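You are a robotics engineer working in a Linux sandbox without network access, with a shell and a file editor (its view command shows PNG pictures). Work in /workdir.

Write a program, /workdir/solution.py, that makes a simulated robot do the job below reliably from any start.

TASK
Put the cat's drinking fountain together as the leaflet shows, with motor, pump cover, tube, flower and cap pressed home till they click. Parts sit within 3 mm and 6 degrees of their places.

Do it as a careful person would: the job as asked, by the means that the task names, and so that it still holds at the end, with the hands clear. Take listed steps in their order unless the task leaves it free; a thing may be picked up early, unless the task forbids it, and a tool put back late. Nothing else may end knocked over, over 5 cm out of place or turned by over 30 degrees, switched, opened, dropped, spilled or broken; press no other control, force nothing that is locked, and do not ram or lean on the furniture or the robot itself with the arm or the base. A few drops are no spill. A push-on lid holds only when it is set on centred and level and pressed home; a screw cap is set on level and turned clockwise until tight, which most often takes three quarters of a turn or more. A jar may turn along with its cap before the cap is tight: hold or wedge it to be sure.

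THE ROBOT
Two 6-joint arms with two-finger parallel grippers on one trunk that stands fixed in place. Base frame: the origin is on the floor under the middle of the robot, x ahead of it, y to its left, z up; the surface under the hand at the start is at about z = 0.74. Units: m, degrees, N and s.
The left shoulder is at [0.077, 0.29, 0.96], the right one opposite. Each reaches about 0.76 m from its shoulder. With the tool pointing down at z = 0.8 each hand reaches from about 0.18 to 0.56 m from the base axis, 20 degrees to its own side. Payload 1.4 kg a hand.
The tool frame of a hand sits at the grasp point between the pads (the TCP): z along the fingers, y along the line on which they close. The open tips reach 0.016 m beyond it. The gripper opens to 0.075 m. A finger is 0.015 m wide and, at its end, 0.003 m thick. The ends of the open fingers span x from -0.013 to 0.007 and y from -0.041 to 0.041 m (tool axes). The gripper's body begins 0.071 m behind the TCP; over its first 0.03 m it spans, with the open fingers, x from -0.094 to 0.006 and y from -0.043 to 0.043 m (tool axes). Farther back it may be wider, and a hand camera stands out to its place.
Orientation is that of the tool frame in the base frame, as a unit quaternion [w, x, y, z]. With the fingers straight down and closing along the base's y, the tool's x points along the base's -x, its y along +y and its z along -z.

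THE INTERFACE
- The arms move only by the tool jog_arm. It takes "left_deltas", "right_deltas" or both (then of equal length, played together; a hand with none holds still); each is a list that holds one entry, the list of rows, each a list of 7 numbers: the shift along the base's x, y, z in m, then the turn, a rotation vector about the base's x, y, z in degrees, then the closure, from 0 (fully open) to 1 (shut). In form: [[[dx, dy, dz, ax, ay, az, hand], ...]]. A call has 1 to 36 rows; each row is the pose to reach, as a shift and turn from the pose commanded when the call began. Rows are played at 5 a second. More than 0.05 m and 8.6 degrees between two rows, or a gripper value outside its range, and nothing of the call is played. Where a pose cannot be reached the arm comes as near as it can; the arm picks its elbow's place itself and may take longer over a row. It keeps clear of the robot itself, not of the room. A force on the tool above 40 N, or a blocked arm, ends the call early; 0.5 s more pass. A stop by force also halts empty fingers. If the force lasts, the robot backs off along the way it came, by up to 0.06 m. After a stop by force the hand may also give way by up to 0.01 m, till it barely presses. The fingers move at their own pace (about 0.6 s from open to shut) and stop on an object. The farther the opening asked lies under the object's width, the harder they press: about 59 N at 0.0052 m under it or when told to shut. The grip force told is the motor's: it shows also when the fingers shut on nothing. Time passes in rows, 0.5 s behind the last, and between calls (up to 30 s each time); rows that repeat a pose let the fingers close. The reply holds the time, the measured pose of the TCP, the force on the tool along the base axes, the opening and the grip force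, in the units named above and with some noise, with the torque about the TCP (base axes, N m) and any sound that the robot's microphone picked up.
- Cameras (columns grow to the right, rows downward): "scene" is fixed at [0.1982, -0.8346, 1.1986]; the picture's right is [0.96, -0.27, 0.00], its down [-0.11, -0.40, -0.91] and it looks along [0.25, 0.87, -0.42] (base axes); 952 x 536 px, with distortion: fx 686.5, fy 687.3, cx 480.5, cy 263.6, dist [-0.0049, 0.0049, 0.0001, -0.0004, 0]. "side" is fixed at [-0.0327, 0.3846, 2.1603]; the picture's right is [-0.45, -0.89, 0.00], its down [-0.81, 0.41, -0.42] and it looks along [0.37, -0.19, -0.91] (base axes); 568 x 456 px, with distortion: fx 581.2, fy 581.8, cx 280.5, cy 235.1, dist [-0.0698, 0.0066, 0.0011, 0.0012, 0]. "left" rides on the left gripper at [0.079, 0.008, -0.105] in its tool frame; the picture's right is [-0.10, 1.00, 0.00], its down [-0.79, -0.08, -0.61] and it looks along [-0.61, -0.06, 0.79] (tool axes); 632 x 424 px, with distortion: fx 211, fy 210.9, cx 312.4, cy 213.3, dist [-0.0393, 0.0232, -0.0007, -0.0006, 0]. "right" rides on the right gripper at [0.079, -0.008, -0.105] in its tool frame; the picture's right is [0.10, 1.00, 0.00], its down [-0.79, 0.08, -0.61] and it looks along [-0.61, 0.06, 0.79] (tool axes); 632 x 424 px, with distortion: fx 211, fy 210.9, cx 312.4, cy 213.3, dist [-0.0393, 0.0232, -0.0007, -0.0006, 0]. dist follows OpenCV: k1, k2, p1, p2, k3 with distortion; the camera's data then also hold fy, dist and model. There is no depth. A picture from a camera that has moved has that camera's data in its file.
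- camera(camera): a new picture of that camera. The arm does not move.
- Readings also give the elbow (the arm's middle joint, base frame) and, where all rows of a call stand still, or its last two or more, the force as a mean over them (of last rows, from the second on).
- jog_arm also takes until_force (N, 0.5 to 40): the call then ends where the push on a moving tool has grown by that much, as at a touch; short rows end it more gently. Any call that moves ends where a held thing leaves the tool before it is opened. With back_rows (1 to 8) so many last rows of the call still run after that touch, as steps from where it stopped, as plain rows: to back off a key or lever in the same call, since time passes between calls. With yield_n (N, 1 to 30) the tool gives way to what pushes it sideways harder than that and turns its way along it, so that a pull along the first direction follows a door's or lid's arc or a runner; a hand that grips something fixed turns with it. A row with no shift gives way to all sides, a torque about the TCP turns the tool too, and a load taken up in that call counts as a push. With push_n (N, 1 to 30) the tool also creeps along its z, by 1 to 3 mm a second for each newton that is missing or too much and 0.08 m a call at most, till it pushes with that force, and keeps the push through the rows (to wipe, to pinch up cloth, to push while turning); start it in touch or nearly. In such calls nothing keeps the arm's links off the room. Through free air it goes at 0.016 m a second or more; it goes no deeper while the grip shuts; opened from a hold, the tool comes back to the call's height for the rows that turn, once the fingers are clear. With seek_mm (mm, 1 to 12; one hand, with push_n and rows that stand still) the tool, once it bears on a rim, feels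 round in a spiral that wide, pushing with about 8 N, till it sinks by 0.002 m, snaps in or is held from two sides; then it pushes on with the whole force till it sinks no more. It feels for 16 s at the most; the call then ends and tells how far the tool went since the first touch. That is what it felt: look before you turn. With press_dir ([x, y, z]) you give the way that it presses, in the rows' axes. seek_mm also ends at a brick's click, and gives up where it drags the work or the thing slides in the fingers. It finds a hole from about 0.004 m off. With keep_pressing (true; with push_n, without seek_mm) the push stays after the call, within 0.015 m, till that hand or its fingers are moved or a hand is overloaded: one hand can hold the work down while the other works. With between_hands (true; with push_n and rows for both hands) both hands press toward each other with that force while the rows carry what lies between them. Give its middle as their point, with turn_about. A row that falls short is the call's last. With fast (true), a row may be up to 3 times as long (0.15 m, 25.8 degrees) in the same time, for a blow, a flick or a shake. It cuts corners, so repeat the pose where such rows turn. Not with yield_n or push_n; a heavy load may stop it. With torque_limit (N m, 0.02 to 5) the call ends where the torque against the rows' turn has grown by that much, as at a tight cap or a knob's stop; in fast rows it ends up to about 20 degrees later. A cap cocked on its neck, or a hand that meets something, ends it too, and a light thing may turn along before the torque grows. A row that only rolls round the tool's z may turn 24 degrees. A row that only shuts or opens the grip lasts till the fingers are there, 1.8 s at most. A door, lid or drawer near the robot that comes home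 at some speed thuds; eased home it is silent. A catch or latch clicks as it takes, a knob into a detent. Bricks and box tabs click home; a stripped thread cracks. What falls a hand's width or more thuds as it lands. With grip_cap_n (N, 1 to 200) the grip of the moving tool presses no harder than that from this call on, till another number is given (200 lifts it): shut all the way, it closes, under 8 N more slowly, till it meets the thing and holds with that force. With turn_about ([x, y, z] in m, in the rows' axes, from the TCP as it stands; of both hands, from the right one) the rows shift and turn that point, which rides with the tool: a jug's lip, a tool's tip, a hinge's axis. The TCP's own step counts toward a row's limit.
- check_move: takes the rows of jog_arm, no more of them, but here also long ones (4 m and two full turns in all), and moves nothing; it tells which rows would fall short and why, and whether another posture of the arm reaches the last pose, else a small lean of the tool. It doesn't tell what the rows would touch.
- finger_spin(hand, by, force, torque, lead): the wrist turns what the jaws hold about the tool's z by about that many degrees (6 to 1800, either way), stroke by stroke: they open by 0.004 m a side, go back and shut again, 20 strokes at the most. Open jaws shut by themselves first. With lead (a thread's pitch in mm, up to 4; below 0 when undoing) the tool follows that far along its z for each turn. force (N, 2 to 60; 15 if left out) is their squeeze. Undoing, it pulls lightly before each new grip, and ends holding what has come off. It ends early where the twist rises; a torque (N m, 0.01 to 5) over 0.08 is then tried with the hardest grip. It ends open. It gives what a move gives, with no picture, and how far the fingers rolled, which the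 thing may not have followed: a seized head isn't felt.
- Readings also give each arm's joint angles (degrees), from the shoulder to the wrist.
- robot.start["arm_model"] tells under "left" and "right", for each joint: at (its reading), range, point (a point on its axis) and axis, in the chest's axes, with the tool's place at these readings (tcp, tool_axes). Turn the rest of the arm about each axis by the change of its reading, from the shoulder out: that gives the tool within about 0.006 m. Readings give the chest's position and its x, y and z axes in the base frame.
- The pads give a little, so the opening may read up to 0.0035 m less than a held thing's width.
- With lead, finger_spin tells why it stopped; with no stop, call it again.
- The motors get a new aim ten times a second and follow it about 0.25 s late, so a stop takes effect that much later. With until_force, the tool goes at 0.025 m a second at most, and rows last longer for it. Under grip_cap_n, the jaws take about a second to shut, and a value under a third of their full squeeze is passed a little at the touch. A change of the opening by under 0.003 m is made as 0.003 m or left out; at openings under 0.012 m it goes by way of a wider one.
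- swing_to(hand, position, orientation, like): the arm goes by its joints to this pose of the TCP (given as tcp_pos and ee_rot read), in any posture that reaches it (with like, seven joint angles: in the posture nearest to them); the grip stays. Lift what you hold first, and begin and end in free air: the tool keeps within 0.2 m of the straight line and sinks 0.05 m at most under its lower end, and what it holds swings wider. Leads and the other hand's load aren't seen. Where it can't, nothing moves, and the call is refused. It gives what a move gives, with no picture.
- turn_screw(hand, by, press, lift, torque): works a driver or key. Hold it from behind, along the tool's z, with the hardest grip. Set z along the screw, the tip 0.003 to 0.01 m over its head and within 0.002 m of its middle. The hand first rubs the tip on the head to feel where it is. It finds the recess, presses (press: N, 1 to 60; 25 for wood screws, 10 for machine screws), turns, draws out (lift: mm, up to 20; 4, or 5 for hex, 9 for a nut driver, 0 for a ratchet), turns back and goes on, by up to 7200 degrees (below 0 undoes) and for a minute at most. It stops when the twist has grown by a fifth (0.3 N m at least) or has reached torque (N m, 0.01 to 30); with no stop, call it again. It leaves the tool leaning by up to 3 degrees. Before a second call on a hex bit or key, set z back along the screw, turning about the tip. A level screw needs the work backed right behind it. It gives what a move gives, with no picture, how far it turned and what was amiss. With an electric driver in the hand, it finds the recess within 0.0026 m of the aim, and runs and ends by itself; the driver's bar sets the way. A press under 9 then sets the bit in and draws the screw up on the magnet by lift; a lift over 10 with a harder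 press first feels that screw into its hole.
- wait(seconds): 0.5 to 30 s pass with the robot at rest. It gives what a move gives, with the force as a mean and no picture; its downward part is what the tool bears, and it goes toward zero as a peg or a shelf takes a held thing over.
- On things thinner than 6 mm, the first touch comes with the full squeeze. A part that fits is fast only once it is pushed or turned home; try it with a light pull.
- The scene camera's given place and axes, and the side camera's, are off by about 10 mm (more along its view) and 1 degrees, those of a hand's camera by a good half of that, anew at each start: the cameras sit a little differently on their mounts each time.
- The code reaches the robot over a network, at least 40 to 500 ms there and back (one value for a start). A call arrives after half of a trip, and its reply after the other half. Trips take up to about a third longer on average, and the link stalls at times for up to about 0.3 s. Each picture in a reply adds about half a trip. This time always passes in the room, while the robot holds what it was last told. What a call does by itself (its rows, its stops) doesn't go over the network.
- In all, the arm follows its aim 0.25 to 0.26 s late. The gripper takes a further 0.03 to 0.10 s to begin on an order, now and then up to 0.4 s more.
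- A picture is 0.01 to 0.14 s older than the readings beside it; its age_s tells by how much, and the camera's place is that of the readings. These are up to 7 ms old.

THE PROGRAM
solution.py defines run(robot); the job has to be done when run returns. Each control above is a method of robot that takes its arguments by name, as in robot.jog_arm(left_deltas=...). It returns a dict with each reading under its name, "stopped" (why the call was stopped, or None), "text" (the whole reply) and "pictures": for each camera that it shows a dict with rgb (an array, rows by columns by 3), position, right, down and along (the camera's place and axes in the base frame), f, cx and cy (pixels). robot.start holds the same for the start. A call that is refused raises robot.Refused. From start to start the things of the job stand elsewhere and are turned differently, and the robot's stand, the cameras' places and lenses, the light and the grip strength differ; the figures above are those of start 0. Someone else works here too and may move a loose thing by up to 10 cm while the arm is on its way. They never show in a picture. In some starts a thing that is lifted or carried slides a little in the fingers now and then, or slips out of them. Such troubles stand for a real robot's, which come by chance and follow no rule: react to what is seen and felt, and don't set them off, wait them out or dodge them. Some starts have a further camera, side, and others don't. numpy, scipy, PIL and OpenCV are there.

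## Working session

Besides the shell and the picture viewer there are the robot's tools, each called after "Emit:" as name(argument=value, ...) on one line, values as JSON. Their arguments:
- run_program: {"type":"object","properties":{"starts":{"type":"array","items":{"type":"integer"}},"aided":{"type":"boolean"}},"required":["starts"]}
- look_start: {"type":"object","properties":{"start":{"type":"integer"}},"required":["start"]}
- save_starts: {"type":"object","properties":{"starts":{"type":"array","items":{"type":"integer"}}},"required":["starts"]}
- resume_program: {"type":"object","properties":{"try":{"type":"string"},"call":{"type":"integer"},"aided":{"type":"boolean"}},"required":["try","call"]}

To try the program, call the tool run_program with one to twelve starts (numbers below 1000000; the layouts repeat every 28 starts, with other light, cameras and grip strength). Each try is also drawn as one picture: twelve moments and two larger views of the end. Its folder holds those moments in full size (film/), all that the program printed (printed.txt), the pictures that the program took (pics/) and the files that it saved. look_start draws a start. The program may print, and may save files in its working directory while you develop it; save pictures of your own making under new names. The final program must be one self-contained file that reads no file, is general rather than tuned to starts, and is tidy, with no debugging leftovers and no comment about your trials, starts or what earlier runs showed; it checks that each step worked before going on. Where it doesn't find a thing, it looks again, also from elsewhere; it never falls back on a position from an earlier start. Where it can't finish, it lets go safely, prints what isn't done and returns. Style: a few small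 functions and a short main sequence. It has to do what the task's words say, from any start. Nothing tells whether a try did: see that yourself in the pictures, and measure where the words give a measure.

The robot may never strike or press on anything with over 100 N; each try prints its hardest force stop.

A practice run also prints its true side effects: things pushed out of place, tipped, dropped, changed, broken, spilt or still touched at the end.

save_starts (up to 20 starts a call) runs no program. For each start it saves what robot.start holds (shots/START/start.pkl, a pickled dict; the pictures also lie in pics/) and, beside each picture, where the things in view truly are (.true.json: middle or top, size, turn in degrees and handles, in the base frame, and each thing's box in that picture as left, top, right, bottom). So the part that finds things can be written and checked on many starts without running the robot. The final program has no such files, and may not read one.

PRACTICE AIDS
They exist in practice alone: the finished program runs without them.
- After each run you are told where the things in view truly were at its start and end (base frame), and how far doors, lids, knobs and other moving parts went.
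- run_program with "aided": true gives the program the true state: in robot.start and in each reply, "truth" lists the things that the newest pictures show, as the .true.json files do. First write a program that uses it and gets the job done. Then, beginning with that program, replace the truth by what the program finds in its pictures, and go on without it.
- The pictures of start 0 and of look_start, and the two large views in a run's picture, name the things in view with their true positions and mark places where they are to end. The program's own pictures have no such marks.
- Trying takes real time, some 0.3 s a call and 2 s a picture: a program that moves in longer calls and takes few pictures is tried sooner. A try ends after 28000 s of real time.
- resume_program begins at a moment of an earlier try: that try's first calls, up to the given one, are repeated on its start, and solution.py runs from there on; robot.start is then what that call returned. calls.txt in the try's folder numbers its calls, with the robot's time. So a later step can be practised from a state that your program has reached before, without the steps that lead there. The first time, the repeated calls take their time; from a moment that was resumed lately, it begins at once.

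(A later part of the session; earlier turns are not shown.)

```bash
cd /workdir; cat src/j_act.py
```

```text
# ---------------------------------------------------------------- moving about

# Poses from which a hand looks at the table: bearing outward, distance from the arm's base, height, lean.
PARKING = (25, 270, 970, 0)
FIRST_TOUR = [PARKING, (-5, 310, 950, 5), (-35, 340, 950, 5), (-30, 490, 970, 22), (-3, 490, 970, 22), (22, 470, 970, 22)]
SECOND_TOUR = [(10, 520, 930, 25), (-15, 520, 930, 25), (-40, 500, 950, 22), (-22, 400, 940, 10), (10, 400, 920, 10),
               (15, 230, 930, -5), (-40, 250, 930, -5)]


def lookout(arm, bearing, distance, height, lean):
    return shift(*arm.base[:2]) @ turn('z', arm.side * bearing) @ shift(distance, 0, height) @ pointing(0, lean)


def lookouts_on(work, point):
    """Three lookouts, for the nearer arm, round a point."""
    arm = work.nearest(point)
    lean = np.clip((arm.distance(point) - 400) / 8, 0, 25)
    distance = np.clip(arm.distance(point) - 5 * lean, 260, 520)
    return [(arm, (np.clip(arm.side * arm.heading(point) + aside, -45, 30), distance, 940, lean)) for aside in (0, 12, -12)]


def way_to(arm, goal, ground, points, inward):
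    """Poses that lead over everything to above the goal. The arm swings as it is at the nearer end, or drawn in by a share."""
    ends = arm.within_reach(np.array([arm.tool, goal]))
    joints = arm.joints_for(ends)
    posture = (1 - inward) * joints[arm.distance(ends[:, :3, 3]).argmin()] + inward * arm.joints_for(lookout(arm, *PARKING))
    corners = [joints[0], *(np.r_[end[0], posture[1:4], end[4:]] for end in joints), joints[1]]
    way = arm.pose_for(along_line(np.array(corners) * [2, 1.5, 1, 1, 1, 1], 7) / [2, 1.5, 1, 1, 1, 1])
    for _ in range(2):
        heights = way[:, 2, 3] + ground.lift(apply(way, points))
        way[:, 2, 3] = np.minimum(np.maximum.accumulate(heights), np.maximum.accumulate(heights[::-1])[::-1])
        way = arm.within_reach(way)
    return way


def travel(work, arm, goal, post=None):
    """Goes to above the goal, by the way that keeps best off what stands round the table."""
    ground, points = work.ground(arm.held), np.r_[hand_points(WIDEST), hand_points(0)]
    if arm.held:
        points = np.r_[points, apply(arm.grip, skin_points(arm.held.kind, 10))]
    ways = [way_to(arm, goal, ground, points, inward) for inward in (0, .15, .3, .5)]
    way = min(ways, key=lambda way: ground.intrusion(apply(way, points)).max())
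    arm.post = None
    arm.move([way[0], way[0], *way])
    arm.post, arm.lag = post, np.zeros(3)


def park(work, arm):
    if arm.post != 'parked':
        travel(work, arm, lookout(arm, *PARKING), 'parked')


def go(work, arm, goal):
    """Goes to above the goal, with the other arm out of the way."""
    if work.other(arm).post == 'watching':
        park(work, arm)
    park(work, work.other(arm))
    travel(work, arm, goal)


def come_to_watch(work, arm, busy):
    """Brings a free hand to where it sees the fountain from above and aside, clear of the other hand's poses there."""
    middle, others = work.basin.middle, apply(busy, hand_points(WIDEST)).reshape(-1, 3)
    posts = [shift(*middle[:2]) @ turn('z', arm.heading(middle)) @ shift(-back, aside * arm.side, 985) @ pointing(0, 15)
             for back, aside in sorted(product(range(60, 221, 20), (165, 185, 205)), key=sum)]
    arm.opening = WIDEST
    go(work, arm, max(posts, key=lambda post: min(cdist(apply(post, hand_points(WIDEST)), others).min(), 60)))
    arm.move([], rest=4)
    for _ in range(2):
        work.look(arm)
    if norm(work.basin.middle - middle) > 15:
        raise Moved('the basin has been moved')
    arm.post = 'watching'


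def tour(work, lookouts):
    """Yields a view from each lookout, with the fingers wide open."""
    for arm, spot in lookouts:
        go(work, arm, lookout(arm, *spot))
        if arm.opening < WIDEST:
            arm.set_fingers(WIDEST)
        yield arm.view()


def sought(work, anyhow=False):
    kinds = dict.fromkeys(work.missing())
    return [(kind, lying) for kind in kinds for lying in (False, True) if lying == (kind is TUBE) or anyhow and not kind.square]


def survey(work):
    """Finds the table and the parts on it."""
    views = list(tour(work, product(work.arms, FIRST_TOUR)))
    for view in views:
        view.mount = view.arm.mount
    calibrate(work.arms, views)
    for view in views:
        view.tool = view.arm.truly(view.reading)
    work.take_in([sighting for view in views for sighting in sightings(view, sought(work))])
    for view in views:
        view.tool = view.arm.truly(view.reading)
        work.match(view)
    work.table = table_map(views, work.things)
    work.room = room_map(work.table)


def search(work):
    """Looks for the things that are missing: where they were last, then all over the table."""
    near = [spot for thing in work.lost for spot in lookouts_on(work, thing.middle)]
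    found, views = [], tour(work, near + list(product(work.arms, SECOND_TOUR + FIRST_TOUR)))
    while not work.complete() and (view := next(views, None)):
        work.match(view)
        found += sightings(view, sought(work, anyhow=True))
        work.take_in(found, least=.3)
    work.take_in(found)
    work.lost = []


# ---------------------------------------------------------------- taking and leaving parts

# Where a part is tried on its seat, one after the other: along the camera's line of sight and across it.
TRIALS = ((0, 0), (-1.8, 0), (1.8, 0), (0, 1.5), (0, -1.5), (-3.8, 0), (3.8, 0), (0, 0))


def home_in(work, arm, goal, within, looks):
    """Steers and looks by turns, till a picture shows the tool at its goal: the joints have play."""
    for _ in range(looks):
        arm.steer(arm.within_reach(goal()), .7 * within)
        work.look(arm)
        if arm.off(arm.within_reach(goal())) < within:
            break


def expect(work, thing):
    if thing not in work.seen:
        work.lose(work.basin if thing in work.fountain else thing)
        raise Trouble(f'the {thing.kind.name} is not where it was')


def close_in(work, arm, thing, grasp, opening):
    """Brings the open fingers round a thing, looking on the way down."""
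    places, planned = {other: other.middle for other in work.things}, thing.pose

    def over(gap):
        if any(other not in work.things or norm(other.middle - place) > 15 for other, place in places.items()):
            raise Moved('something has been moved')
        if norm(step_between(planned, thing.pose)[3:]) > 20:
            raise Moved(f'the {thing.kind.name} lies turned another way')
        return raised(thing.pose @ grasp, gap)

    go(work, arm, over(30))
    arm.set_fingers(opening)
    work.look(arm)
    home_in(work, arm, lambda: over(25), 2.5, 4)
    expect(work, thing)
    home_in(work, arm, lambda: over(0), 1.6, 3)


def pick(work, arm, thing, grasp):
    kind = thing.kind
    close_in(work, arm, thing, grasp, kind.width + TAKE)
    grip = inv(arm.tool) @ thing.pose
    arm.set_fingers(0, grip_cap_n=60 if kind.clicks or kind is CARTRIDGE else 45 if kind.square else 25)
    if abs(arm.width - kind.width + 1.5) > 4:
        arm.set_fingers(kind.width + TAKE)
        raise Trouble(f'the fingers did not close on the {kind.name}')
    arm.held, arm.grip = thing, shifted(grip, [0, -apply(grip, np.array([0, 0, kind.grip + 7]))[1], 0])
    arm.rise(20)
    work.look(arm)


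def foot_height(arm):
    """How high over the table the held part's foot is, or else the fingertips."""
    return (arm.tool @ (arm.grip if arm.held else shift(z=TIP)))[2, 3] - TABLE


def sink(arm, level, force):
    """Lowers the held part towards a level over the table, till it bears on something. The arm gives under a push."""
    free = min(arm.push, 2)
    for _ in range(30):
        push = max(arm.push - free, 0)
        gap = foot_height(arm) + push / 5 - level
        if gap < -2.5 or push > (force if gap < 4 else max(force, 9)):
            break
        arm.bear(np.clip(gap / 2, 2.5, 7 if push < 3 else 3.5), push if push > 4 and arm.held else 0)


def unload(arm):
    """Takes the push off the hand."""
    for _ in range(4):
        if arm.push < 8:
            break
        arm.bear(-arm.push / 2.2, .3 * arm.push)
    if arm.push > 4 or arm.bracing.any():
        arm.bear(-max(arm.push, 0) / 1.8, 0)
    arm.relax()


def press(work, arm, more=0):
    """Pushes straight down till the fountain's parts have clicked, and so many more. It gives up where it slides off."""
    lowest = foot_height(arm) - 12
    for _ in range(36):
        if work.clicks_due + more <= 0 or arm.push > 33 or foot_height(arm) + arm.push / 5 < lowest:
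            break
        arm.bear(2.5, arm.push * (arm.push > 4))
    work.full_presses += arm.push > 33
    unload(arm)


def release(work, arm, opening):
    """Lets go of the part and draws the fingers up off it."""
    arm.set_fingers(opening)
    kind, arm.held = arm.held.kind, None
    arm.rise(kind.height - kind.grip + 12)


def put_down(work, arm, places):
    """Stands the held part on the best of the places on the table."""
    thing, place = arm.held, spun_to_suit(work, arm, places)
    go(work, arm, raised(place, 25) @ inv(arm.grip))
    work.look(arm)
    for gap in (25, 6):
        home_in(work, arm, lambda: raised(place, gap) @ inv(arm.grip), 2.5, 2)
    sink(arm, place[2, 3] - TABLE, 3)
    thing.pose = shifted(place, ((arm.tool @ arm.grip)[:3, 3] - place[:3, 3]) * [1, 1, 0])
    unload(arm)
    release(work, arm, thing.kind.width + TAKE)
    work.look(arm)


def let_go(work, arm):
    """Sets down whatever the hand still holds, however that lies in the fingers; it is then to be found anew."""
    thing = arm.held
    arm.move([], rest=5)
    thing.pose = arm.tool @ arm.grip
    if arm.holds:
        lowest = apply(thing.pose, skin_points(thing.kind, 10))[:, 2].min()
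        upright = shift(*thing.middle[:2], lowest) @ turn('z', angle_of(thing.pose[1, 0], thing.pose[0, 0]))
        arm.grip, thing.pose = inv(arm.tool) @ upright, upright
        thing.pose = spun_to_suit(work, arm, free_places(work, thing, work.ground(thing)))
        go(work, arm, raised(thing.pose, 30) @ inv(arm.grip))
        goal = raised(thing.pose, 20) @ inv(arm.grip)
        work.match(arm.view())
        arm.steer(arm.within_reach(goal), 3)
        sink(arm, -5, 4)
        unload(arm)
    work.lose(thing)
    release(work, arm, arm.width + TAKE)


def drag(work, arm, thing, way):
    """Bears on a part with the shut fingers and draws it nearer."""
    close_in(work, arm, thing, dragging_grasp(work, arm, thing), 0)
    start, level = arm.tool, 3 if thing.kind.square else foot_height(arm) - 10
    for _ in range(4):
        sink(arm, level, 7)
        arm.nudge(25 * way, 6)
    thing.pose = shifted(thing.pose, (arm.tool - start)[:3, 3] * [.7, .7, 0])
    arm.nudge(-arm.lag)
    arm.rise(70)
    work.look(arm)


def ease_toward(arm, goal):
    """Moves a wide part only a little toward its goal, and the dish toward its high side: it may lever the tube out."""
    offset = (goal - arm.tool)[:3, 3] * [1, 1, 0]
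    tilt = arm.held.pose[:3, 2] * [1, 1, 0] * (arm.held.kind is DISH)
    arm.steer(shifted(goal, 1.3 * unit(offset - 160 * tilt) - offset), .8)


def gap_left(thing, seat, eye):
    """How far a part is over its seat (a pose), with what its tilt adds on the high side.

    A picture hardly shows a round part's distance, so its height also counts as it would be on the seat's axis.
    """
    offset, sight = (thing.pose - seat)[:3, 3], eye - thing.middle
    if thing.kind.square:
        return offset[2] + thing.kind.radius * max(norm(thing.pose[2, :2]) - .014, 0)
    behind = max(-offset[:2] @ sight[:2], 0) * sight[2] / (sight[:2] @ sight[:2])
    return offset[2] + min(behind, 3) + min(thing.kind.radius, 20) * max(norm(thing.pose[2, :2]) - .035, 0)


def enter(work, arm, seat):
    """Lowers the held part into its seat (a pose in the basin's frame), trying a little aside where it catches."""
    kind = arm.held.kind
    depth = kind.mouth - kind.home

    def over(height):
        return work.basin.pose @ raised(seat, height) @ inv(arm.grip)

    if kind.square:
        come_to_watch(work, work.other(arm), np.array([over(height) for height in (0, depth / 2, depth + 15)]))
    else:
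        park(work, work.other(arm))
    travel(work, arm, over(depth + 15))
    sight = unit((work.look(arm).eye - arm.held.middle) * [1, 1, 0])
    home_in(work, arm, lambda: over(max(depth + 12, 82 - kind.home)), 2, 3)
    expect(work, work.basin)
    gap = depth + 1
    for trial, aside in enumerate(np.dot(TRIALS, [sight, np.cross([0, 0, 1], sight)])):
        with suppress(Blocked):
            if kind.square and gap < depth - 20:
                ease_toward(arm, over(gap + 3))
            else:
                home_in(work, arm, lambda: shifted(over(gap + 3), aside * (kind.square or gap > depth - 4)), .8, 8)
        sink(arm, kind.home + kind.drop - 3 * kind.square, 13 if kind is CARTRIDGE else 6)
        unload(arm)
        eye = work.look(arm, pushed=True).eye
        gap = gap_left(arm.held, work.basin.pose @ seat, eye)
        if gap - kind.drop < min(depth - 2, kind.proud + .25 * trial):
            return
        # Steered while it sticks on the tube, a part would lever the pump cover out.
        clear_by = max(depth + 1 - gap, 0) * (kind in (FLOWER, CAP))
        arm.rise(clear_by + 4)
        gap += clear_by
    raise Trouble(f'the {kind.name} does not go into its seat')


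def check_seat(work, arm):
    """Takes the newest part for loose again, unless it has clicked home or a picture shows it in its seat."""
    thing, view = work.fountain[-1], work.look(arm)
    seated = Thing(thing.kind, thing.pose)
    match = fit(view, [on_table(thing, 2, 2, 3, 1)], work.things)[thing]
    aside = norm(np.cross(thing.middle - seated.middle, unit(thing.middle - view.eye)))
    astray = match.count > 30 and (match.share < .35 or aside > 2.2 or thing.pose[2, 2] < np.cos(np.radians(5.5)))
    if astray and (work.clicks_due > 0 or not thing.kind.clicks):
        work.loose.append(work.fountain.pop())
    else:
        thing.pose = seated.pose


def insert(work, arm, seat):
    """Puts the held part in its seat and lets go. Those on the basin's floor are pressed home in the grip."""
    thing, kind = arm.held, arm.held.kind
    seat = inv(work.basin.pose) @ spun_to_suit(work, arm, work.basin.pose @ seat[None], True)
    enter(work, arm, seat)
    work.full_presses *= not kind.clicks
    if kind in (MOTOR, COVER):
        press(work, arm, 1)
    elif kind is CARTRIDGE:
        sink(arm, 2, 26)
        for twist in (5, -10, 5):
            arm.nudge([0, 0, 0, 0, 0, twist])
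        unload(arm)
    release(work, arm, kind.width + LEAVE)
    thing.pose = work.basin.pose @ seat
    work.loose.remove(thing)
    work.fountain.append(thing)
    check_seat(work, arm)


def press_on(work, thing):
    """Presses a seated part home with the fingertips: pressed in the grip, a tall one may lever a lower one out."""
    arm, grasp, opening = pressing_grasp(work, thing)
    close_in(work, arm, thing, grasp, opening + 8)
    arm.set_fingers(opening)
    press(work, arm)
    arm.rise(8)
    arm.set_fingers(opening + 8)
    arm.rise(thing.pose[2, 3] - TABLE + thing.kind.height + 20 - foot_height(arm))
    check_seat(work, arm)
```

```bash
cd /workdir/dev; ./q 028_start62 770 874 150 | grep -v steer | head -90
```

```text
#770 @r [0.1 -0.3 0.3 0.5 -0. 0.] 
#772 @r [-0. -0.1 0.1 0.5 0.1 -0.] 
#774 @r [-0.2 -0.1 0.1 0.4 0. -0.] 
#775 r set_fingers [456.9 -587.2 777.9] L[1. -0.9 1.] F 1.1 w 27.4 
#776 r pick [456.1 -587.1 794.6] L[1.8 -1. 4.5] F -2.6 w 27.4 e[1.9 5.8 -0.2] f15.7/15 t0.4/0
#777 @r [0. 0. 0. 0. 0. 0.] h0.72 e[1.6 6.2 -1.2] f16.6/15 t0.4/0 
#777 INSERT right [0. 0. 72.7]
#777 ENTER right [0. -0. 72.7]
#777 COME_TO_WATCH left [418.7 -71.6 850.8]
#778 r travel [306.7 -414.7 973.1] L[-0.2 -0.4 1.3] F -2.5 w 27.4 e[3.1 3.7 2.4] f195.3/180 t9.3/9
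#779 l travel [484.1 158.3 984.8] L[-0.2 -0.1 0.2] F -1.4 w 74.9 
#780 l come_to_watch [484.1 158.3 984.8] L[0. 0. 0.] F -0.8 w 74.9 
#781 @l [-0.3 -0. 3.5 -0. 0.2 -0.] basi 1510/77
#782 @l [-0.1 0. 0.9 0.1 0.1 -0.] basi 1510/77
#783 r travel [419.6 -71.8 927.4] L[-0.2 0.1 0.8] F -2.2 w 27.4 e[2.8 3.2 1.] f149.4/149 t0.3/1
#785 @l [0. 0. 0. -0. 0. -0.] basi 889/68
#785 watch e[1.3 -0.4 0.2] f150.2/149 t1.0/1
#788 @l [-0. 0. 0. -0. 0. -0.] basi 643/61
#788 watch e[0.8 -1.1 -0.7] f127.1/126 t0.6/1
#791 @l [0. 0. 0. 0. 0. 0.] basi 647/62
#791 watch e[1.2 -1. -0.3] f127.7/126 t0.2/1
#795 @l [-0. 0. -0. 0. 0. -0.] basi 564/61
#795 watch e[0.6 -1.3 -1.3] f120.7/119 t0.2/0
#795 SINK right 69.7 6
#796 r sink [418.8 -73.5 893.] L[1.5 -0.5 -1.8] F -0.8 w 27.4 e[1.2 -2.2 -0.6] f115.0/114 t0.2/0
#797 r sink [419. -73.7 884.9] L[1.4 -0.3 -0.6] F -1.2 w 27.4 e[1.1 -2. -0.5] f106.9/106 t0.3/0
#798 r sink [418.9 -73.5 877.6] L[1.4 -0.4 -0.3] F -0.9 w 27.4 e[1.2 -2.2 -1.2] f99.6/98 t0.4/0
#799 r sink [418.9 -73.7 870.9] L[1.4 -0.2 -0.7] F -0.8 w 27.4 e[1.1 -2. -0.5] f92.9/92 t0.2/0
#800 r sink [419.1 -73.7 864.1] L[1.2 -0.2 -0.9] F -1.2 w 27.4 e[1. -1.9 -0.7] f86.1/85 t0.3/0
#801 r sink [419.3 -73.6 857.8] L[1.1 -0.3 -1.6] F -0.7 w 27.4 e[0.8 -2. -1.4] f79.8/79 t0.3/0
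#802 r sink [418.5 -73.5 855.] L[1.9 -0.5 -4.] F 5.0 w 27.4 e[1.6 -2.3 0.4] f77.0/76 t0.4/1
#803 r sink [418.3 -73.5 853.7] L[1.8 -0.9 -6.2] F 11.6 w 27.4 e[1.8 -1.3 0.7] f75.7/75 t0.6/1
#804 r unload [418.2 -73.1 854.6] L[2. -1.2 -1.8] F -0.4 w 27.4 e[1.8 -1.7 -0.2] f76.6/75 t0.5/1
#805 r unload [418.2 -73.1 854.6] L[2.1 -0.9 -1.8] F 0.5 w 27.4 e[1.9 -1.7 -0.2] f76.6/75 t0.6/1
#807 @l [0. 0. -0. 0. -0. -0.] basi 113/99
#807 watch e[-2.6 -0.2 0.4] f76.0/75 t0.9/1
#808 r enter [422.8 -75.5 855.7] L[1.8 -0.9 0.9] F -7.2 w 27.4 e[-2.9 -1.2 -0.9] f77.3/75 t0.8/1
#810 SINK right 69.7 6
#811 r sink [421.9 -74. 856.1] L[1.7 -2.1 -0.3] F 2.3 w 27.4 e[-2. -2.4 -0.3] f77.7/76 t0.1/1
#812 r sink [421.7 -74.2 855.2] L[1.7 -2.4 -3.1] F 5.1 w 27.4 e[-1.9 -1.2 0.6] f76.8/76 t0.2/1
#813 r unload [421.8 -74.1 855.6] L[1.8 -2. -0.6] F -1.2 w 27.4 e[-2. -1.3 0.2] f77.2/76 t0.2/1
#815 @l [-0. -0. 0. -0. 0. -0.] basi 170/94
#815 watch e[2.1 -0.9 0.7] f76.8/76 t0.7/1
#816 r enter [417.8 -74.4 857.4] L[2.1 -1.8 1.2] F -2.5 w 27.4 e[1.4 -1.6 0.4] f79.0/78 t0.5/0
#817 SINK right 69.7 6
#818 r sink [418.8 -73.8 855.5] L[1.9 -1.3 -1.8] F 3.1 w 27.4 e[1.5 -1.1 0.3] f77.1/77 t0.1/0
#819 r sink [418.6 -74.2 853.5] L[2. -1.1 -3.4] F 5.8 w 27.4 e[1.7 -0.8 1.4] f75.0/74 t0.4/1
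#820 r sink [418.3 -74.5 852.1] L[2.1 -1. -5.5] F 8.4 w 27.4 e[1.9 -0.5 1.7] f73.7/73 t0.5/2
#821 r unload [418.4 -73.8 852.6] L[2.1 -1.5 -2.1] F 3.0 w 27.4 e[1.8 -1.2 1.3] f74.1/73 t0.5/2
#822 r unload [418.7 -73.7 853.1] L[2. -1.4 -0.9] F 0.3 w 27.4 e[1.6 -1.3 0.8] f74.6/73 t0.5/2
#824 @l [-0. -0. 0. 0. -0. 0.] basi 113/96
#824 watch e[1.8 -1.6 -0.4] f75.8/73 t1.7/2
#825 r enter [418.2 -74.1 856.3] L[2.1 -1. 0.8] F -2.3 w 27.4 e[2. -1.1 -0.7] f78.1/75 t1.6/1
#827 SINK right 69.7 6
#828 r sink [418.5 -72.6 857.] L[2.1 -0.5 -4.3] F 4.6 w 27.4 e[2.7 -2. -0.3] f78.7/78 t0.0/1
#829 r sink [418.3 -72.5 855.2] L[2.4 -0.3 -6.] F 10.2 w 27.4 e[2.9 -2.1 0.5] f76.9/78 t0.0/0
#830 r unload [418.4 -72.7 856.4] L[2.2 -0.3 -2.5] F 1.8 w 27.4 e[2.8 -1.9 -0.7] f78.1/78 t0.0/0
#831 r unload [418.4 -72.7 856.4] L[2.2 -0.4 -1.6] F 1.2 w 27.4 e[2.8 -1.9 -0.8] f78.2/78 t0.1/0
#833 @l [0. 0. -0. -0. -0. 0.] basi 113/98
#833 watch e[2.6 -1.3 -0.9] f78.3/78 t0.2/0
#834 r enter [418.9 -72. 858.6] L[1.9 -0.7 0.2] F -2.2 w 27.4 e[2.4 -1.6 -1.1] f80.5/78 t0.3/1
#836 SINK right 69.7 6
#837 r sink [418.2 -73.1 856.1] L[2.3 -1.6 -1.6] F 4.4 w 27.4 e[2.2 -1.6 -0.6] f78.0/77 t0.5/0
#838 r sink [418.2 -73.1 855.] L[2.4 -1.5 -4.] F 6.3 w 27.4 e[2.2 -1.6 0.5] f76.9/77 t0.5/1
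#839 r sink [418.1 -73.6 853.1] L[2.5 -0.9 -5.6] F 8.8 w 27.7 e[2.2 -1.2 1.4] f75.0/74 t0.6/1
#840 r unload [418.4 -73.5 853.8] L[2. -1.2 -2.4] F 3.9 w 27.7 e[1.8 -1.3 0.7] f75.7/74 t0.6/1
#841 r unload [418.4 -73.2 854.3] L[2. -1.5 -0.7] F -1.0 w 27.7 e[1.9 -1.6 0.2] f76.2/74 t0.6/1
#843 @l [0. 0. 0. 0. -0. -0.] basi 113/96
#843 watch e[2.1 -1.4 0.3] f76.2/74 t1.6/1
#844 r enter [418.1 -73.6 857.4] L[2. -1.7 0.2] F -1.5 w 27.4 e[2.1 -1.6 -0.9] f79.4/78 t1.5/0
#845 SINK right 69.7 6
#846 r sink [418.1 -73. 856.5] L[2.5 -1.1 -3.7] F 6.5 w 27.4 e[2. -1.7 1.] f78.4/78 t0.5/1
#847 r sink [418.3 -72.7 854.7] L[2.6 -0.6 -5.4] F 9.0 w 27.7 e[2.9 -2. 0.8] f76.6/78 t0.4/0
#848 r unload [418.5 -72.8 856.] L[2.2 -1. -2.6] F 1.0 w 27.7 e[2.7 -1.9 0.5] f77.9/78 t0.4/0
#849 r unload [418.5 -72.7 856.] L[2.1 -1.4 -2.1] F 2.0 w 27.7 e[2.7 -2. 0.5] f77.9/78 t0.4/0
#851 @l [-0. -0. 0. 0. -0. 0.] basi 113/96
#851 watch e[2.5 -2.2 -0.2] f78.6/78 t0.0/0
#852 r enter [419.1 -72.6 858.6] L[1.8 -1.3 -0.4] F -1.0 w 27.4 e[2.2 -1.1 -1.5] f80.9/78 t0.0/1
#854 SINK right 69.7 6
#855 r sink [418.3 -73.5 856.8] L[2.4 -2.4 -3.3] F 4.6 w 27.4 e[1.9 -1.3 0.3] f79.1/78 t0.4/1
#856 r sink [418.2 -73.4 854.8] L[2.7 -2.2 -4.8] F 7.0 w 27.7 e[2. -1.4 0.4] f77.0/77 t0.5/0
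#857 r sink [418.2 -73.5 852.8] L[2.8 -2. -6.3] F 8.9 w 27.7 e[2.1 -1.4 1.3] f75.1/75 t0.6/1
#858 r unload [418.3 -73.4 854.] L[2.6 -2.4 -3.5] F 3.9 w 27.7 e[2. -1.5 0.1] f76.3/75 t0.6/1
#859 r unload [418.4 -73.3 854.5] L[2.3 -2.6 -1.8] F 1.0 w 27.7 e[1.9 -1.6 -0.3] f76.8/76 t0.7/1
#861 @l [0. 0. 0. 0. -0. -0.] basi 113/98
#861 watch e[1.7 -2.2 -0.8] f77.2/76 t1.2/1
#862 r enter [418.9 -73.2 857.5] L[1.9 -2.4 -0.6] F -1.0 w 27.4 e[1.3 -2. -0.6] f80.0/78 t1.1/1
#865 SINK right 69.7 6
#866 r sink [418.9 -72.5 855.8] L[3.4 -0.6 -5.2] F 6.8 w 27.7 e[2.5 -2.2 0.1] f78.3/78 t0.3/1
#867 r sink [418.9 -72.4 854.1] L[3.9 -0.1 -7.] F 11.6 w 27.7 e[2.4 -2.3 0.8] f76.6/78 t0.2/0
```

```bash
cd /workdir/dev; ./q 028_start58 815 948 150 | grep -v steer | head -70; cat ../src/e_arm.py
```

```text
#815 @r [0.2 -0.2 0.5 0.2 -0.2 0.] h0.83 e[1.7 1. -0.9] f142.7/141 t0.3/1 basi 553/69
#817 @r [0. -0.1 0.1 0. -0.3 -0.] h0.80 e[1.8 1.3 -0.8] f134.6/133 t0.3/1 basi 533/69
#817 SINK right 117.6 6
#818 r sink [442.6 -16.3 907.8] L[-2.1 -0.6 -3.2] F 6.3 w 9.5 e[2.4 0.9 -0.8] f130.6/128 t0.3/3
#819 r sink [442.4 -16.6 906.9] L[-7.9 -4.2 -6.5] F 7.3 w 9.5 e[1.6 1.3 0.2] f129.7/127 t0.2/4
#820 r sink [445. -15.1 904.] L[-11.4 -6.4 -7.] F 9.5 w 9.5 e[-0.2 0.5 1.] f126.9/118 t1.0/15
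#821 r unload [443.4 -16. 902.3] L[-6. -2.9 -0.6] F 1.0 w 9.5 e[-0.5 -0.3 -0.2] f125.1/115 t0.4/16
#822 r unload [444.2 -16.3 903.6] L[-3.8 -0.6 -1.] F -1.1 w 9.5 e[-0.2 0. -0.6] f126.4/116 t0.4/16
#823 @r [-0.1 0.5 -0.5 -0. -0.5 0.] h0.24 e[0. -1.2 -0.2] f126.1/116 t0.6/16 basi 521/67
#824 r enter [444. -15.8 907.9] L[-3.7 -0.7 0.6] F -1.1 w 9.5 e[-0.8 -1.3 -0.] f130.9/120 t0.6/16
#827 @r [-0.1 0. -0.6 -0.1 -0.4 0.] h0.38 e[-0.3 -0.9 0.2] f134.6/124 t0.5/17 basi 536/68
#830 @r [-0.2 0.2 0.2 -0. -0.3 0.] h0.31 e[-0.8 -0.6 0.1] f134.7/124 t1.1/17 basi 537/70
#836 @r [0.1 -0.1 -0.4 -0.1 -0. 0.] h0.36 e[-1.2 -0.9 0.7] f133.2/122 t0.2/18 basi 495/71
#836 SINK right 117.6 6
#837 r sink [444.2 -16.9 908.9] L[-1.5 -0.3 -4.8] F 7.7 w 9.5 e[-0.4 -1.1 2.2] f131.6/122 t0.1/18
#838 r sink [444.4 -17.5 908.1] L[-7.1 -3.1 -8.] F 9.1 w 9.5 e[-0.5 -0.4 3.] f130.8/122 t0.3/18
#839 r sink [443.7 -17.2 907.5] L[-7.4 -3.9 -10.8] F 16.1 w 9.5 e[0.1 -0.8 2.5] f130.3/122 t0.3/17
#840 r unload [444. -16.9 908.7] L[-5.2 -2.7 -4.7] F 5.6 w 9.5 e[-0.1 -1. 2.3] f131.5/122 t0.4/18
#841 r unload [444.4 -16. 909.3] L[-1.7 -1.2 -1.8] F 1.4 w 9.5 e[-0.5 -0.9 0.8] f132.1/122 t0.2/18
#842 @r [0.2 -0.1 0.6 -0.1 0. 0.] h0.29 e[-1.1 -0.6 0.1] f132.7/122 t0.6/18 basi 466/64
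#843 r enter [443.6 -16.6 912.] L[-0.7 -0.5 -0.1] F -0.4 w 9.5 e[-0.9 -0.9 0.] f134.8/123 t1.1/19
#849 @r [-0. -0.2 -0.6 -0.1 -0.1 -0.] h0.28 e[-0.5 -0.6 -0.2] f138.0/127 t0.3/18 basi 543/72
#854 @r [-0. 0.1 0.4 0. -0.2 0.] h0.26 e[-0.4 -0.9 0.3] f139.5/128 t0.6/18 basi 548/70
#858 @r [-0.1 0.1 -0.5 -0.1 -0.1 0.] h0.32 e[-0.9 -1. -0.4] f138.2/127 t0.7/18 basi 547/70
#858 SINK right 117.6 6
#859 r sink [440.7 -19. 910.] L[-0.7 0.5 -0.8] F 5.0 w 9.5 e[-0.7 -1. 0.5] f133.4/122 t0.5/18
#860 r sink [440.1 -18.9 908.9] L[-3.9 -2. -3.6] F 4.6 w 9.5 e[-0.1 -1.1 1.5] f132.3/123 t0.6/18
#861 r sink [440.5 -19. 908.3] L[-4. -1.5 -6.5] F 11.2 w 9.5 e[-0.4 -0.9 2.2] f131.7/123 t0.8/18
#862 r unload [439.7 -18.3 909.4] L[-2.4 -1.7 -2.4] F 2.5 w 9.5 e[0.3 -1.6 1.1] f132.8/122 t0.9/18
#863 r unload [440.2 -18.4 909.8] L[-0.3 0. -1.3] F 0.7 w 9.5 e[-0.2 -1.5 0.7] f133.2/122 t0.9/18
#864 @r [0.2 -0.2 0.7 0. -0.1 -0.] h0.28 e[-0.6 -1. 0.3] f133.5/122 t1.3/18 basi 537/69
#865 r enter [441.5 -18.1 913.] L[-1.3 -0.5 0.1] F -0.6 w 9.5 e[-0.6 -0.5 -0.3] f136.1/125 t1.3/18
#871 @r [-0.3 0.4 -0.5 -0. -0.2 0.] h0.32 e[-0.5 -0.7 0.3] f136.6/127 t0.2/17 basi 541/73
#875 @r [-0.2 0.1 -0. 0.1 -0.2 -0.] h0.28 e[-0.2 -0.7 -0.3] f137.1/126 t1.1/17 basi 544/69
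#875 SINK right 117.6 6
#876 r sink [443.9 -20.2 909.8] L[-1.2 -0.8 -2.4] F 6.6 w 9.5 e[-0.4 -0.2 0.9] f133.0/123 t1.0/17
#877 r sink [443. -20.5 909.1] L[-6.5 -4.3 -5.5] F 5.8 w 9.5 e[0.5 -1. 1.5] f132.3/123 t0.6/17
#878 r sink [443.2 -21.1 908.] L[-6.3 -3.5 -7.9] F 13.4 w 9.5 e[0.2 -0.4 2.6] f131.2/123 t0.6/16
#879 r unload [443.5 -20.6 909.5] L[-4.3 -2.6 -3.1] F 4.7 w 9.5 e[-0. -0.9 1.1] f132.7/123 t0.6/17
#880 r unload [444.4 -20.4 909.9] L[-1.7 -0.6 -0.5] F 2.6 w 9.5 e[0.1 -1.1 0.8] f133.1/123 t0.8/17
#881 @r [-0.2 0.1 1. -0. -0.6 0.] h0.34 e[0.8 -1.3 -0.6] f134.5/123 t1.5/17 basi 536/68
#882 r enter [444.3 -20.4 913.5] L[-1.9 -0.5 0.9] F -0.5 w 9.5 e[0.6 -1.2 -1.2] f137.1/125 t1.5/17
#887 @r [0.9 -0.8 -0.9 0. 0. -0.] h0.36 e[0. -1. -0.7] f137.6/127 t0.3/15 basi 549/69
#893 @r [-0.2 0.2 0.4 0. 0.3 0.] h0.38 e[-0.6 -0.9 0.1] f138.7/129 t0.1/15 basi 542/67
#895 @r [-0.1 0.3 0.1 0.2 0.1 0.] h0.42 e[-0.2 -0.7 -0.1] f136.9/127 t0.8/16 basi 513/65
#901 @r [-0.3 0.1 -0.6 0.1 -0.2 -0.] h0.41 e[0.6 -1.1 0.2] f137.7/128 t0.4/15 basi 546/64
#901 SINK right 117.6 6
#902 r sink [441. -18.2 909.6] L[-1.4 0.2 -0.7] F 4.7 w 9.5 e[-0.1 -0.6 1.2] f132.7/124 t0.6/15
#903 r sink [440.6 -18.5 909.] L[-6. -2.7 -4.1] F 4.3 w 9.5 e[0.3 -0.3 1.8] f132.0/124 t0.5/15
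#904 r sink [440.2 -18. 908.2] L[-5.3 -2.9 -6.7] F 9.3 w 9.5 e[0.5 -0.9 2.6] f131.3/124 t0.8/14
#905 r unload [440.9 -18.5 909.3] L[-4.2 -1.3 -3.5] F 2.2 w 9.5 e[-0. -0.2 1.4] f132.4/124 t0.4/15
#906 r unload [441.1 -18.4 909.5] L[-1.6 0.4 -2.] F 1.1 w 9.5 e[-0.2 -0.4 1.3] f132.6/124 t0.6/15
#907 @r [-0.1 0.1 1.1 -0.1 -0.2 0.] h0.42 e[0.1 -0.7 -0.3] f134.2/124 t0.7/15 basi 564/68
#908 r enter [440.8 -18. 912.6] L[-1.4 0.1 -0.] F -0.6 w 9.5 e[0.2 -1. -1.3] f136.2/126 t0.7/15
#912 @r [0.1 -0. -1. 0.1 -0. -0.] h0.37 e[0. -1.4 -0.1] f136.0/126 t0.6/16 basi 517/69
#912 SINK right 117.6 6
#913 r sink [446.6 -16.1 906.2] L[-1.2 -0.6 -0.5] F -0.1 w 9.5 e[-0.2 -1.7 0.5] f129.4/119 t0.6/16
#914 r sink [446. -16. 901.7] L[-0.6 -0.7 -2.] F 5.4 w 9.5 e[0.4 -1.8 -0.1] f124.9/115 t0.6/17
#915 r sink [445.5 -16.5 900.7] L[-5.3 -3.5 -4.9] F 8.0 w 9.5 e[-0.1 -1.4 0.9] f123.9/115 t0.5/16
#916 r sink [445.6 -17.2 900.2] L[-7.6 -4.2 -8.1] F 11.0 w 9.5 e[-0.2 -0.7 1.4] f123.4/115 t0.5/16
#917 r unload [446.2 -16.8 901.] L[-3.7 -1.8 -3.5] F 3.7 w 9.5 e[0.3 -1. 0.6] f124.3/115 t0.8/16
#918 r unload [446.2 -16.8 901.4] L[-0.8 0.1 -1.5] F 1.8 w 9.5 e[-0.8 -1.1 0.2] f124.6/115 t0.6/16
#919 @r [-0.1 0.1 0.6 0.1 -0. 0.] h0.42 e[-0.5 -1.2 -0.6] f125.4/115 t1.4/16 basi 498/71
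#920 r enter [446.3 -16.6 906.5] L[-1. -0. 1.] F -1.1 w 9.5 e[-0.7 -1.3 -1.2] f130.0/119 t1.4/16
#924 @r [-0.1 -0. -0.5 -0.3 -0. 0.] h0.33 e[-0. -1.6 -0.3] f133.1/124 t0.2/15 basi 569/66
#928 @r [0.1 -0. 0.4 -0.1 0.1 -0.] h0.30 e[-0.3 -1. -0.4] f135.2/125 t0.5/16 basi 574/68
#928 SINK right 117.6 6
#929 r sink [440.2 -21.6 909.] L[-1.1 0.3 -4.5] F 10.5 w 9.5 e[0.1 -1.3 0.7] f132.2/124 t0.4/15
#930 r unload [439.6 -22. 909.9] L[-3.3 -1.1 -1.1] F 1.2 w 9.5 e[0.9 -0.8 0.7] f133.1/123 t0.9/16
#931 r unload [440. -22. 910.2] L[-0.8 0.8 -0.4] F 0.2 w 9.5 e[0.5 -0.8 0.4] f133.4/123 t0.8/16


# ---------------------------------------------------------------- the arms

UPPER_ARM, FOREARM, ELBOW_BEND, WRIST, HAND = 264.0, 252.2, 13.77, 74.0, (44.0, 0.0, 166.3)
JOINT_RANGES = np.array([(-145, 170), (-85, 115), (ELBOW_BEND + 13, 172), (-85, 85), (5, 175), (-115, 115)])
WIDEST = 75.0
PAD, TIP = 11.0, 16.0       # how far beyond the TCP the fingers take a part, and where they end
WRIST_GIVE = 5.7            # degrees for each newton metre
# How far an arm's readings may be off: each joint's (degrees), then the place of its base (mm).
ARM_DOUBT = np.array([.5, .6, 1.5, 2, 1.5, 2.5, 12, 4, 5])


def pose_in(reply, hand):
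    pose = shift(*1000 * np.array(reply[hand + '_tcp_pos']))
    pose[:3, :3] = Rotation.from_quat(np.roll(reply[hand + '_ee_rot'], -1)).as_matrix()
    return pose


class Arm:
    """One arm. Its poses are true ones: what the pictures show of its readings' error is allowed for."""

    def __init__(self, robot, hand):
        self.robot, self.hand, self.side = robot, hand, 1 if hand == 'left' else -1
        self.base = np.array([60.0, 300 * self.side, 960])
        self.reply, self.opening, self.post = robot.start, WIDEST, None
        self.error, self.error_spread = np.zeros(9), np.diag(ARM_DOUBT ** 2)
        self.mount, self.mount_share = None, -1
        self.lag = np.zeros(3)              # how far the tool has fallen behind its commands since it last moved freely
        self.bracing = np.zeros(6)          # how far the joints are told to go on, against a push
        self.clicks = 0                     # how many parts were heard to click home, less those that popped out again
        self.held = self.grip = None        # the thing in its fingers, and that thing's pose in the tool's frame

    def joints(self, poses):
        wrist = apply(poses, -np.array([HAND]))[..., 0, :] - self.base
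        swing = angle_of(wrist[..., 1], wrist[..., 0])
        rest = turn('z', -swing) @ poses
        pitch = angle_of(rest[..., 0, 2], rest[..., 2, 2]) % 360
        rest = turn('y', -pitch) @ rest
        out = norm(wrist[..., :2], axis=-1) - 20 - WRIST * np.sin(np.radians(pitch))
        up = wrist[..., 2] - WRIST * np.cos(np.radians(pitch))
        bend = np.arccos(np.clip((out ** 2 + up ** 2 - UPPER_ARM ** 2 - FOREARM ** 2) / (2 * UPPER_ARM * FOREARM), -1, 1))
        shoulder = angle_of(out, up) - angle_of(FOREARM * np.sin(bend), UPPER_ARM + FOREARM * np.cos(bend))
        elbow = np.degrees(bend) + ELBOW_BEND
        return np.stack([-self.side * swing, shoulder, elbow, pitch - shoulder - elbow,
                         90 - self.side * angle_of(-rest[..., 1, 2], rest[..., 2, 2]),
                         -self.side * angle_of(-rest[..., 0, 1], rest[..., 0, 0])], -1)

    def tool_at(self, joints):
        swing, shoulder, elbow, pitch, sway, roll = np.moveaxis(joints, -1, 0)
        return (shift(*self.base) @ turn('z', -self.side * swing) @ shift(x=20) @ turn('y', shoulder) @ shift(z=UPPER_ARM)
                @ turn('y', elbow - ELBOW_BEND) @ shift(z=FOREARM) @ turn('y', pitch + ELBOW_BEND) @ shift(z=WRIST)
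                @ turn('x', self.side * (90 - sway)) @ turn('z', -self.side * roll) @ shift(*HAND))

    def truly(self, reading, error=None):
        return self.pose_for(self.joints(reading), error)

    def pose_for(self, joints, error=None):
        """The tool's true pose at these joint readings."""
        error = self.error if error is None else error
        return shifted(self.tool_at(joints + error[:6]), error[6:])

    def joints_for(self, poses):
        """The joint readings at which the tool truly has these poses."""
        return self.joints(shifted(poses, -self.error[6:])) - self.error[:6]

    def elbow(self, poses):
        """The least that the elbow may be bent by: when it is nearly straight, the readings go far wrong."""
        read, ideal = self.joints_for(poses)[..., 2], self.joints(poses)[..., 2]
        return np.minimum(read, ideal) - .3 * abs(read - ideal)

    def leeway(self, poses):
        """How many degrees the joints stay from their limits."""
        joints = self.joints_for(poses)
        joints[..., 2] = self.elbow(poses)
        return np.minimum(joints - JOINT_RANGES[:, 0], JOINT_RANGES[:, 1] - joints).min(-1)

    def distance(self, points):
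        return norm((points - self.base - self.error[6:])[..., :2], axis=-1)

    def heading(self, point):
        return angle_of(point[1] - self.base[1], point[0] - self.base[0])

    def within_reach(self, poses):
        """The poses, drawn in where they are too far out, and with no joint past its end."""
        inward = unit((self.base - poses[..., :3, 3]) * [1, 1, 0])
        options = np.array([shifted(poses, by * inward) for by in range(0, 120, 3)])
        first = (self.elbow(options) > JOINT_RANGES[2, 0]).argmax(0)
        return self.pose_for(np.clip(self.joints_for(shifted(poses, 3 * first[..., None] * inward)), *JOINT_RANGES.T))

    def error_effect(self, reading):
        """How each of the nine errors shifts and turns the tool."""
        tool = self.truly(reading)
        return np.transpose([step_between(tool, self.truly(reading, self.error + .01 * way)) / .01 for way in np.eye(9)])

    def doubt(self, reading):
        """How far the tool may be from where it is taken to be, along and about its own axes."""
        effect = np.kron(np.eye(2), reading[:3, :3].T) @ self.error_effect(reading)
        return np.sqrt(np.diag(effect @ self.error_spread @ effect.T)) + np.repeat([1.3, .2], 3)

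    def learn(self, reading, seen):
        """Takes in that a picture showed the tool at one pose while it read another."""
        effect = self.error_effect(reading)
        self.error_spread += np.diag([.03] * 3 + [.08] * 3 + [.7] * 3) ** 2
        noise = np.diag([1, 1, 1, .3, .3, .3]) ** 2
        gain = self.error_spread @ effect.T @ inv(effect @ self.error_spread @ effect.T + noise)
        self.error = self.error + gain @ step_between(self.truly(reading), seen)
        self.error[6:] += step_between(self.truly(reading), seen)[:3]
        self.error_spread -= gain @ effect @ self.error_spread

    @property
    def reading(self):
        return pose_in(self.reply, self.hand)

    @property
    def tool(self):
        return self.truly(self.reading)

    @property
    def width(self):
        return 1000 * self.reply[self.hand + '_width']

    @property
    def push(self):
        """With how many newtons the tool presses down."""
        return self.reply.get(self.hand + '_mean force', self.reply[self.hand + '_ft_force'])[2]

    @property
    def holds(self):
        return self.held is not None and self.width > 3

    def listen(self, reply):
        heard = ' '.join(re.findall('heard:.*', reply['text']))
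        self.clicks += len(re.findall('snap|click', heard)) - heard.count('pop')
        return reply

    def view(self):
        picture = self.listen(self.robot.camera(camera=self.hand))['pictures'][self.hand]
        if self.mount_share < .9 and self.opening == WIDEST:
            self.mount, self.mount_share = max((self.mount, self.mount_share), true_mount(picture, self.reading, self.width),
                                               key=lambda entry: entry[1])
        view = View(picture, self.tool, self.mount)
        view.blank_out(self.tool, self.width)
        view.arm, view.reading = self, self.reading
        return view

    def move(self, poses, pace=30.0, rest=2, **options):
        """Moves through the poses with at most pace mm a row, and rests there."""
        rows = [self.reading]
        for pose in poses:
            start, step = rows[-1], step_between(rows[-1], self.tool_at(self.joints_for(pose)))
            count = int(max(norm(step[:3]) / pace, norm(step[3:]) / 7)) + 1
            rows += [stepped(start, step * k / count) for k in range(1, count + 1)]
        rows += rows[-1:] * rest
        for first in range(0, len(rows) - 1, 36):
            deltas = [[*(step_between(rows[first], row) / [1000, 1000, 1000, 1, 1, 1]).tolist(), 1 - self.opening / WIDEST]
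                      for row in rows[first + 1:first + 37]]
            try:
                self.reply = self.listen(self.robot.jog_arm(**{self.hand + '_deltas': [deltas]}, **options))
            except self.robot.Refused as refusal:
                raise Trouble(f'a move of the {self.hand} arm was refused') from refusal
            if self.reply['stopped'] or 'meet the other arm' in self.reply['text']:
                self.lag, self.bracing = np.zeros(3), np.zeros(6)
                raise Trouble(f'the {self.hand} arm was stopped')
        self.lag = self.lag + (rows[-1] - self.reading)[:3, 3]

    def nudge(self, step, pace=10.0):
        self.move([stepped(self.tool, np.r_[step, 0, 0, 0][:6])], pace)

    def bear(self, down, push):
        """Goes down by a step, with the soft wrist braced against a push: it would give way, and shove sideways."""
        joints, before = self.joints_for(self.tool), self.bracing
        levers = np.degrees(((self.pose_for(joints + np.eye(6)) - self.tool) @ shift(z=TIP))[:, 2, 3]) / 1000
        self.bracing = -WRIST_GIVE * max(push, 0) * levers * [0, 0, 0, 1, 1, 0]
        self.move([raised(self.pose_for(joints + self.bracing - before), -down)], 3)

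    def relax(self):
        """Stops pushing sideways."""
        if norm(self.lag[:2]) > 4:
            self.nudge(-self.lag * [1, 1, 0])

    def rise(self, by):
        self.move([self.within_reach(raised(self.tool, by))], 8)

    def off(self, pose):
        """How far the tool is from a pose; height and turns count less."""
        return norm(step_between(self.tool, pose) * [1, 1, .4, .4, .4, .4])

    def steer(self, pose, within=1.5):
        """Goes to a pose in free air, and makes up for how far the soft joints fall short."""
        for _ in range(5):
            if self.off(pose) < within:
                return
            self.nudge(step_between(self.tool, pose) * [1, 1, 1, .8, .8, .8])
            if self.push > 14 or norm(self.lag[:2]) > 8:
                self.relax()
                raise Blocked(f'the {self.hand} hand met something')
        if self.off(pose) > within + 3:
            raise Trouble(f'the {self.hand} hand does not get there')

    def set_fingers(self, opening, **options):
        self.opening = float(np.clip(opening, 0, WIDEST))
        self.move([], rest=6, **options)
```

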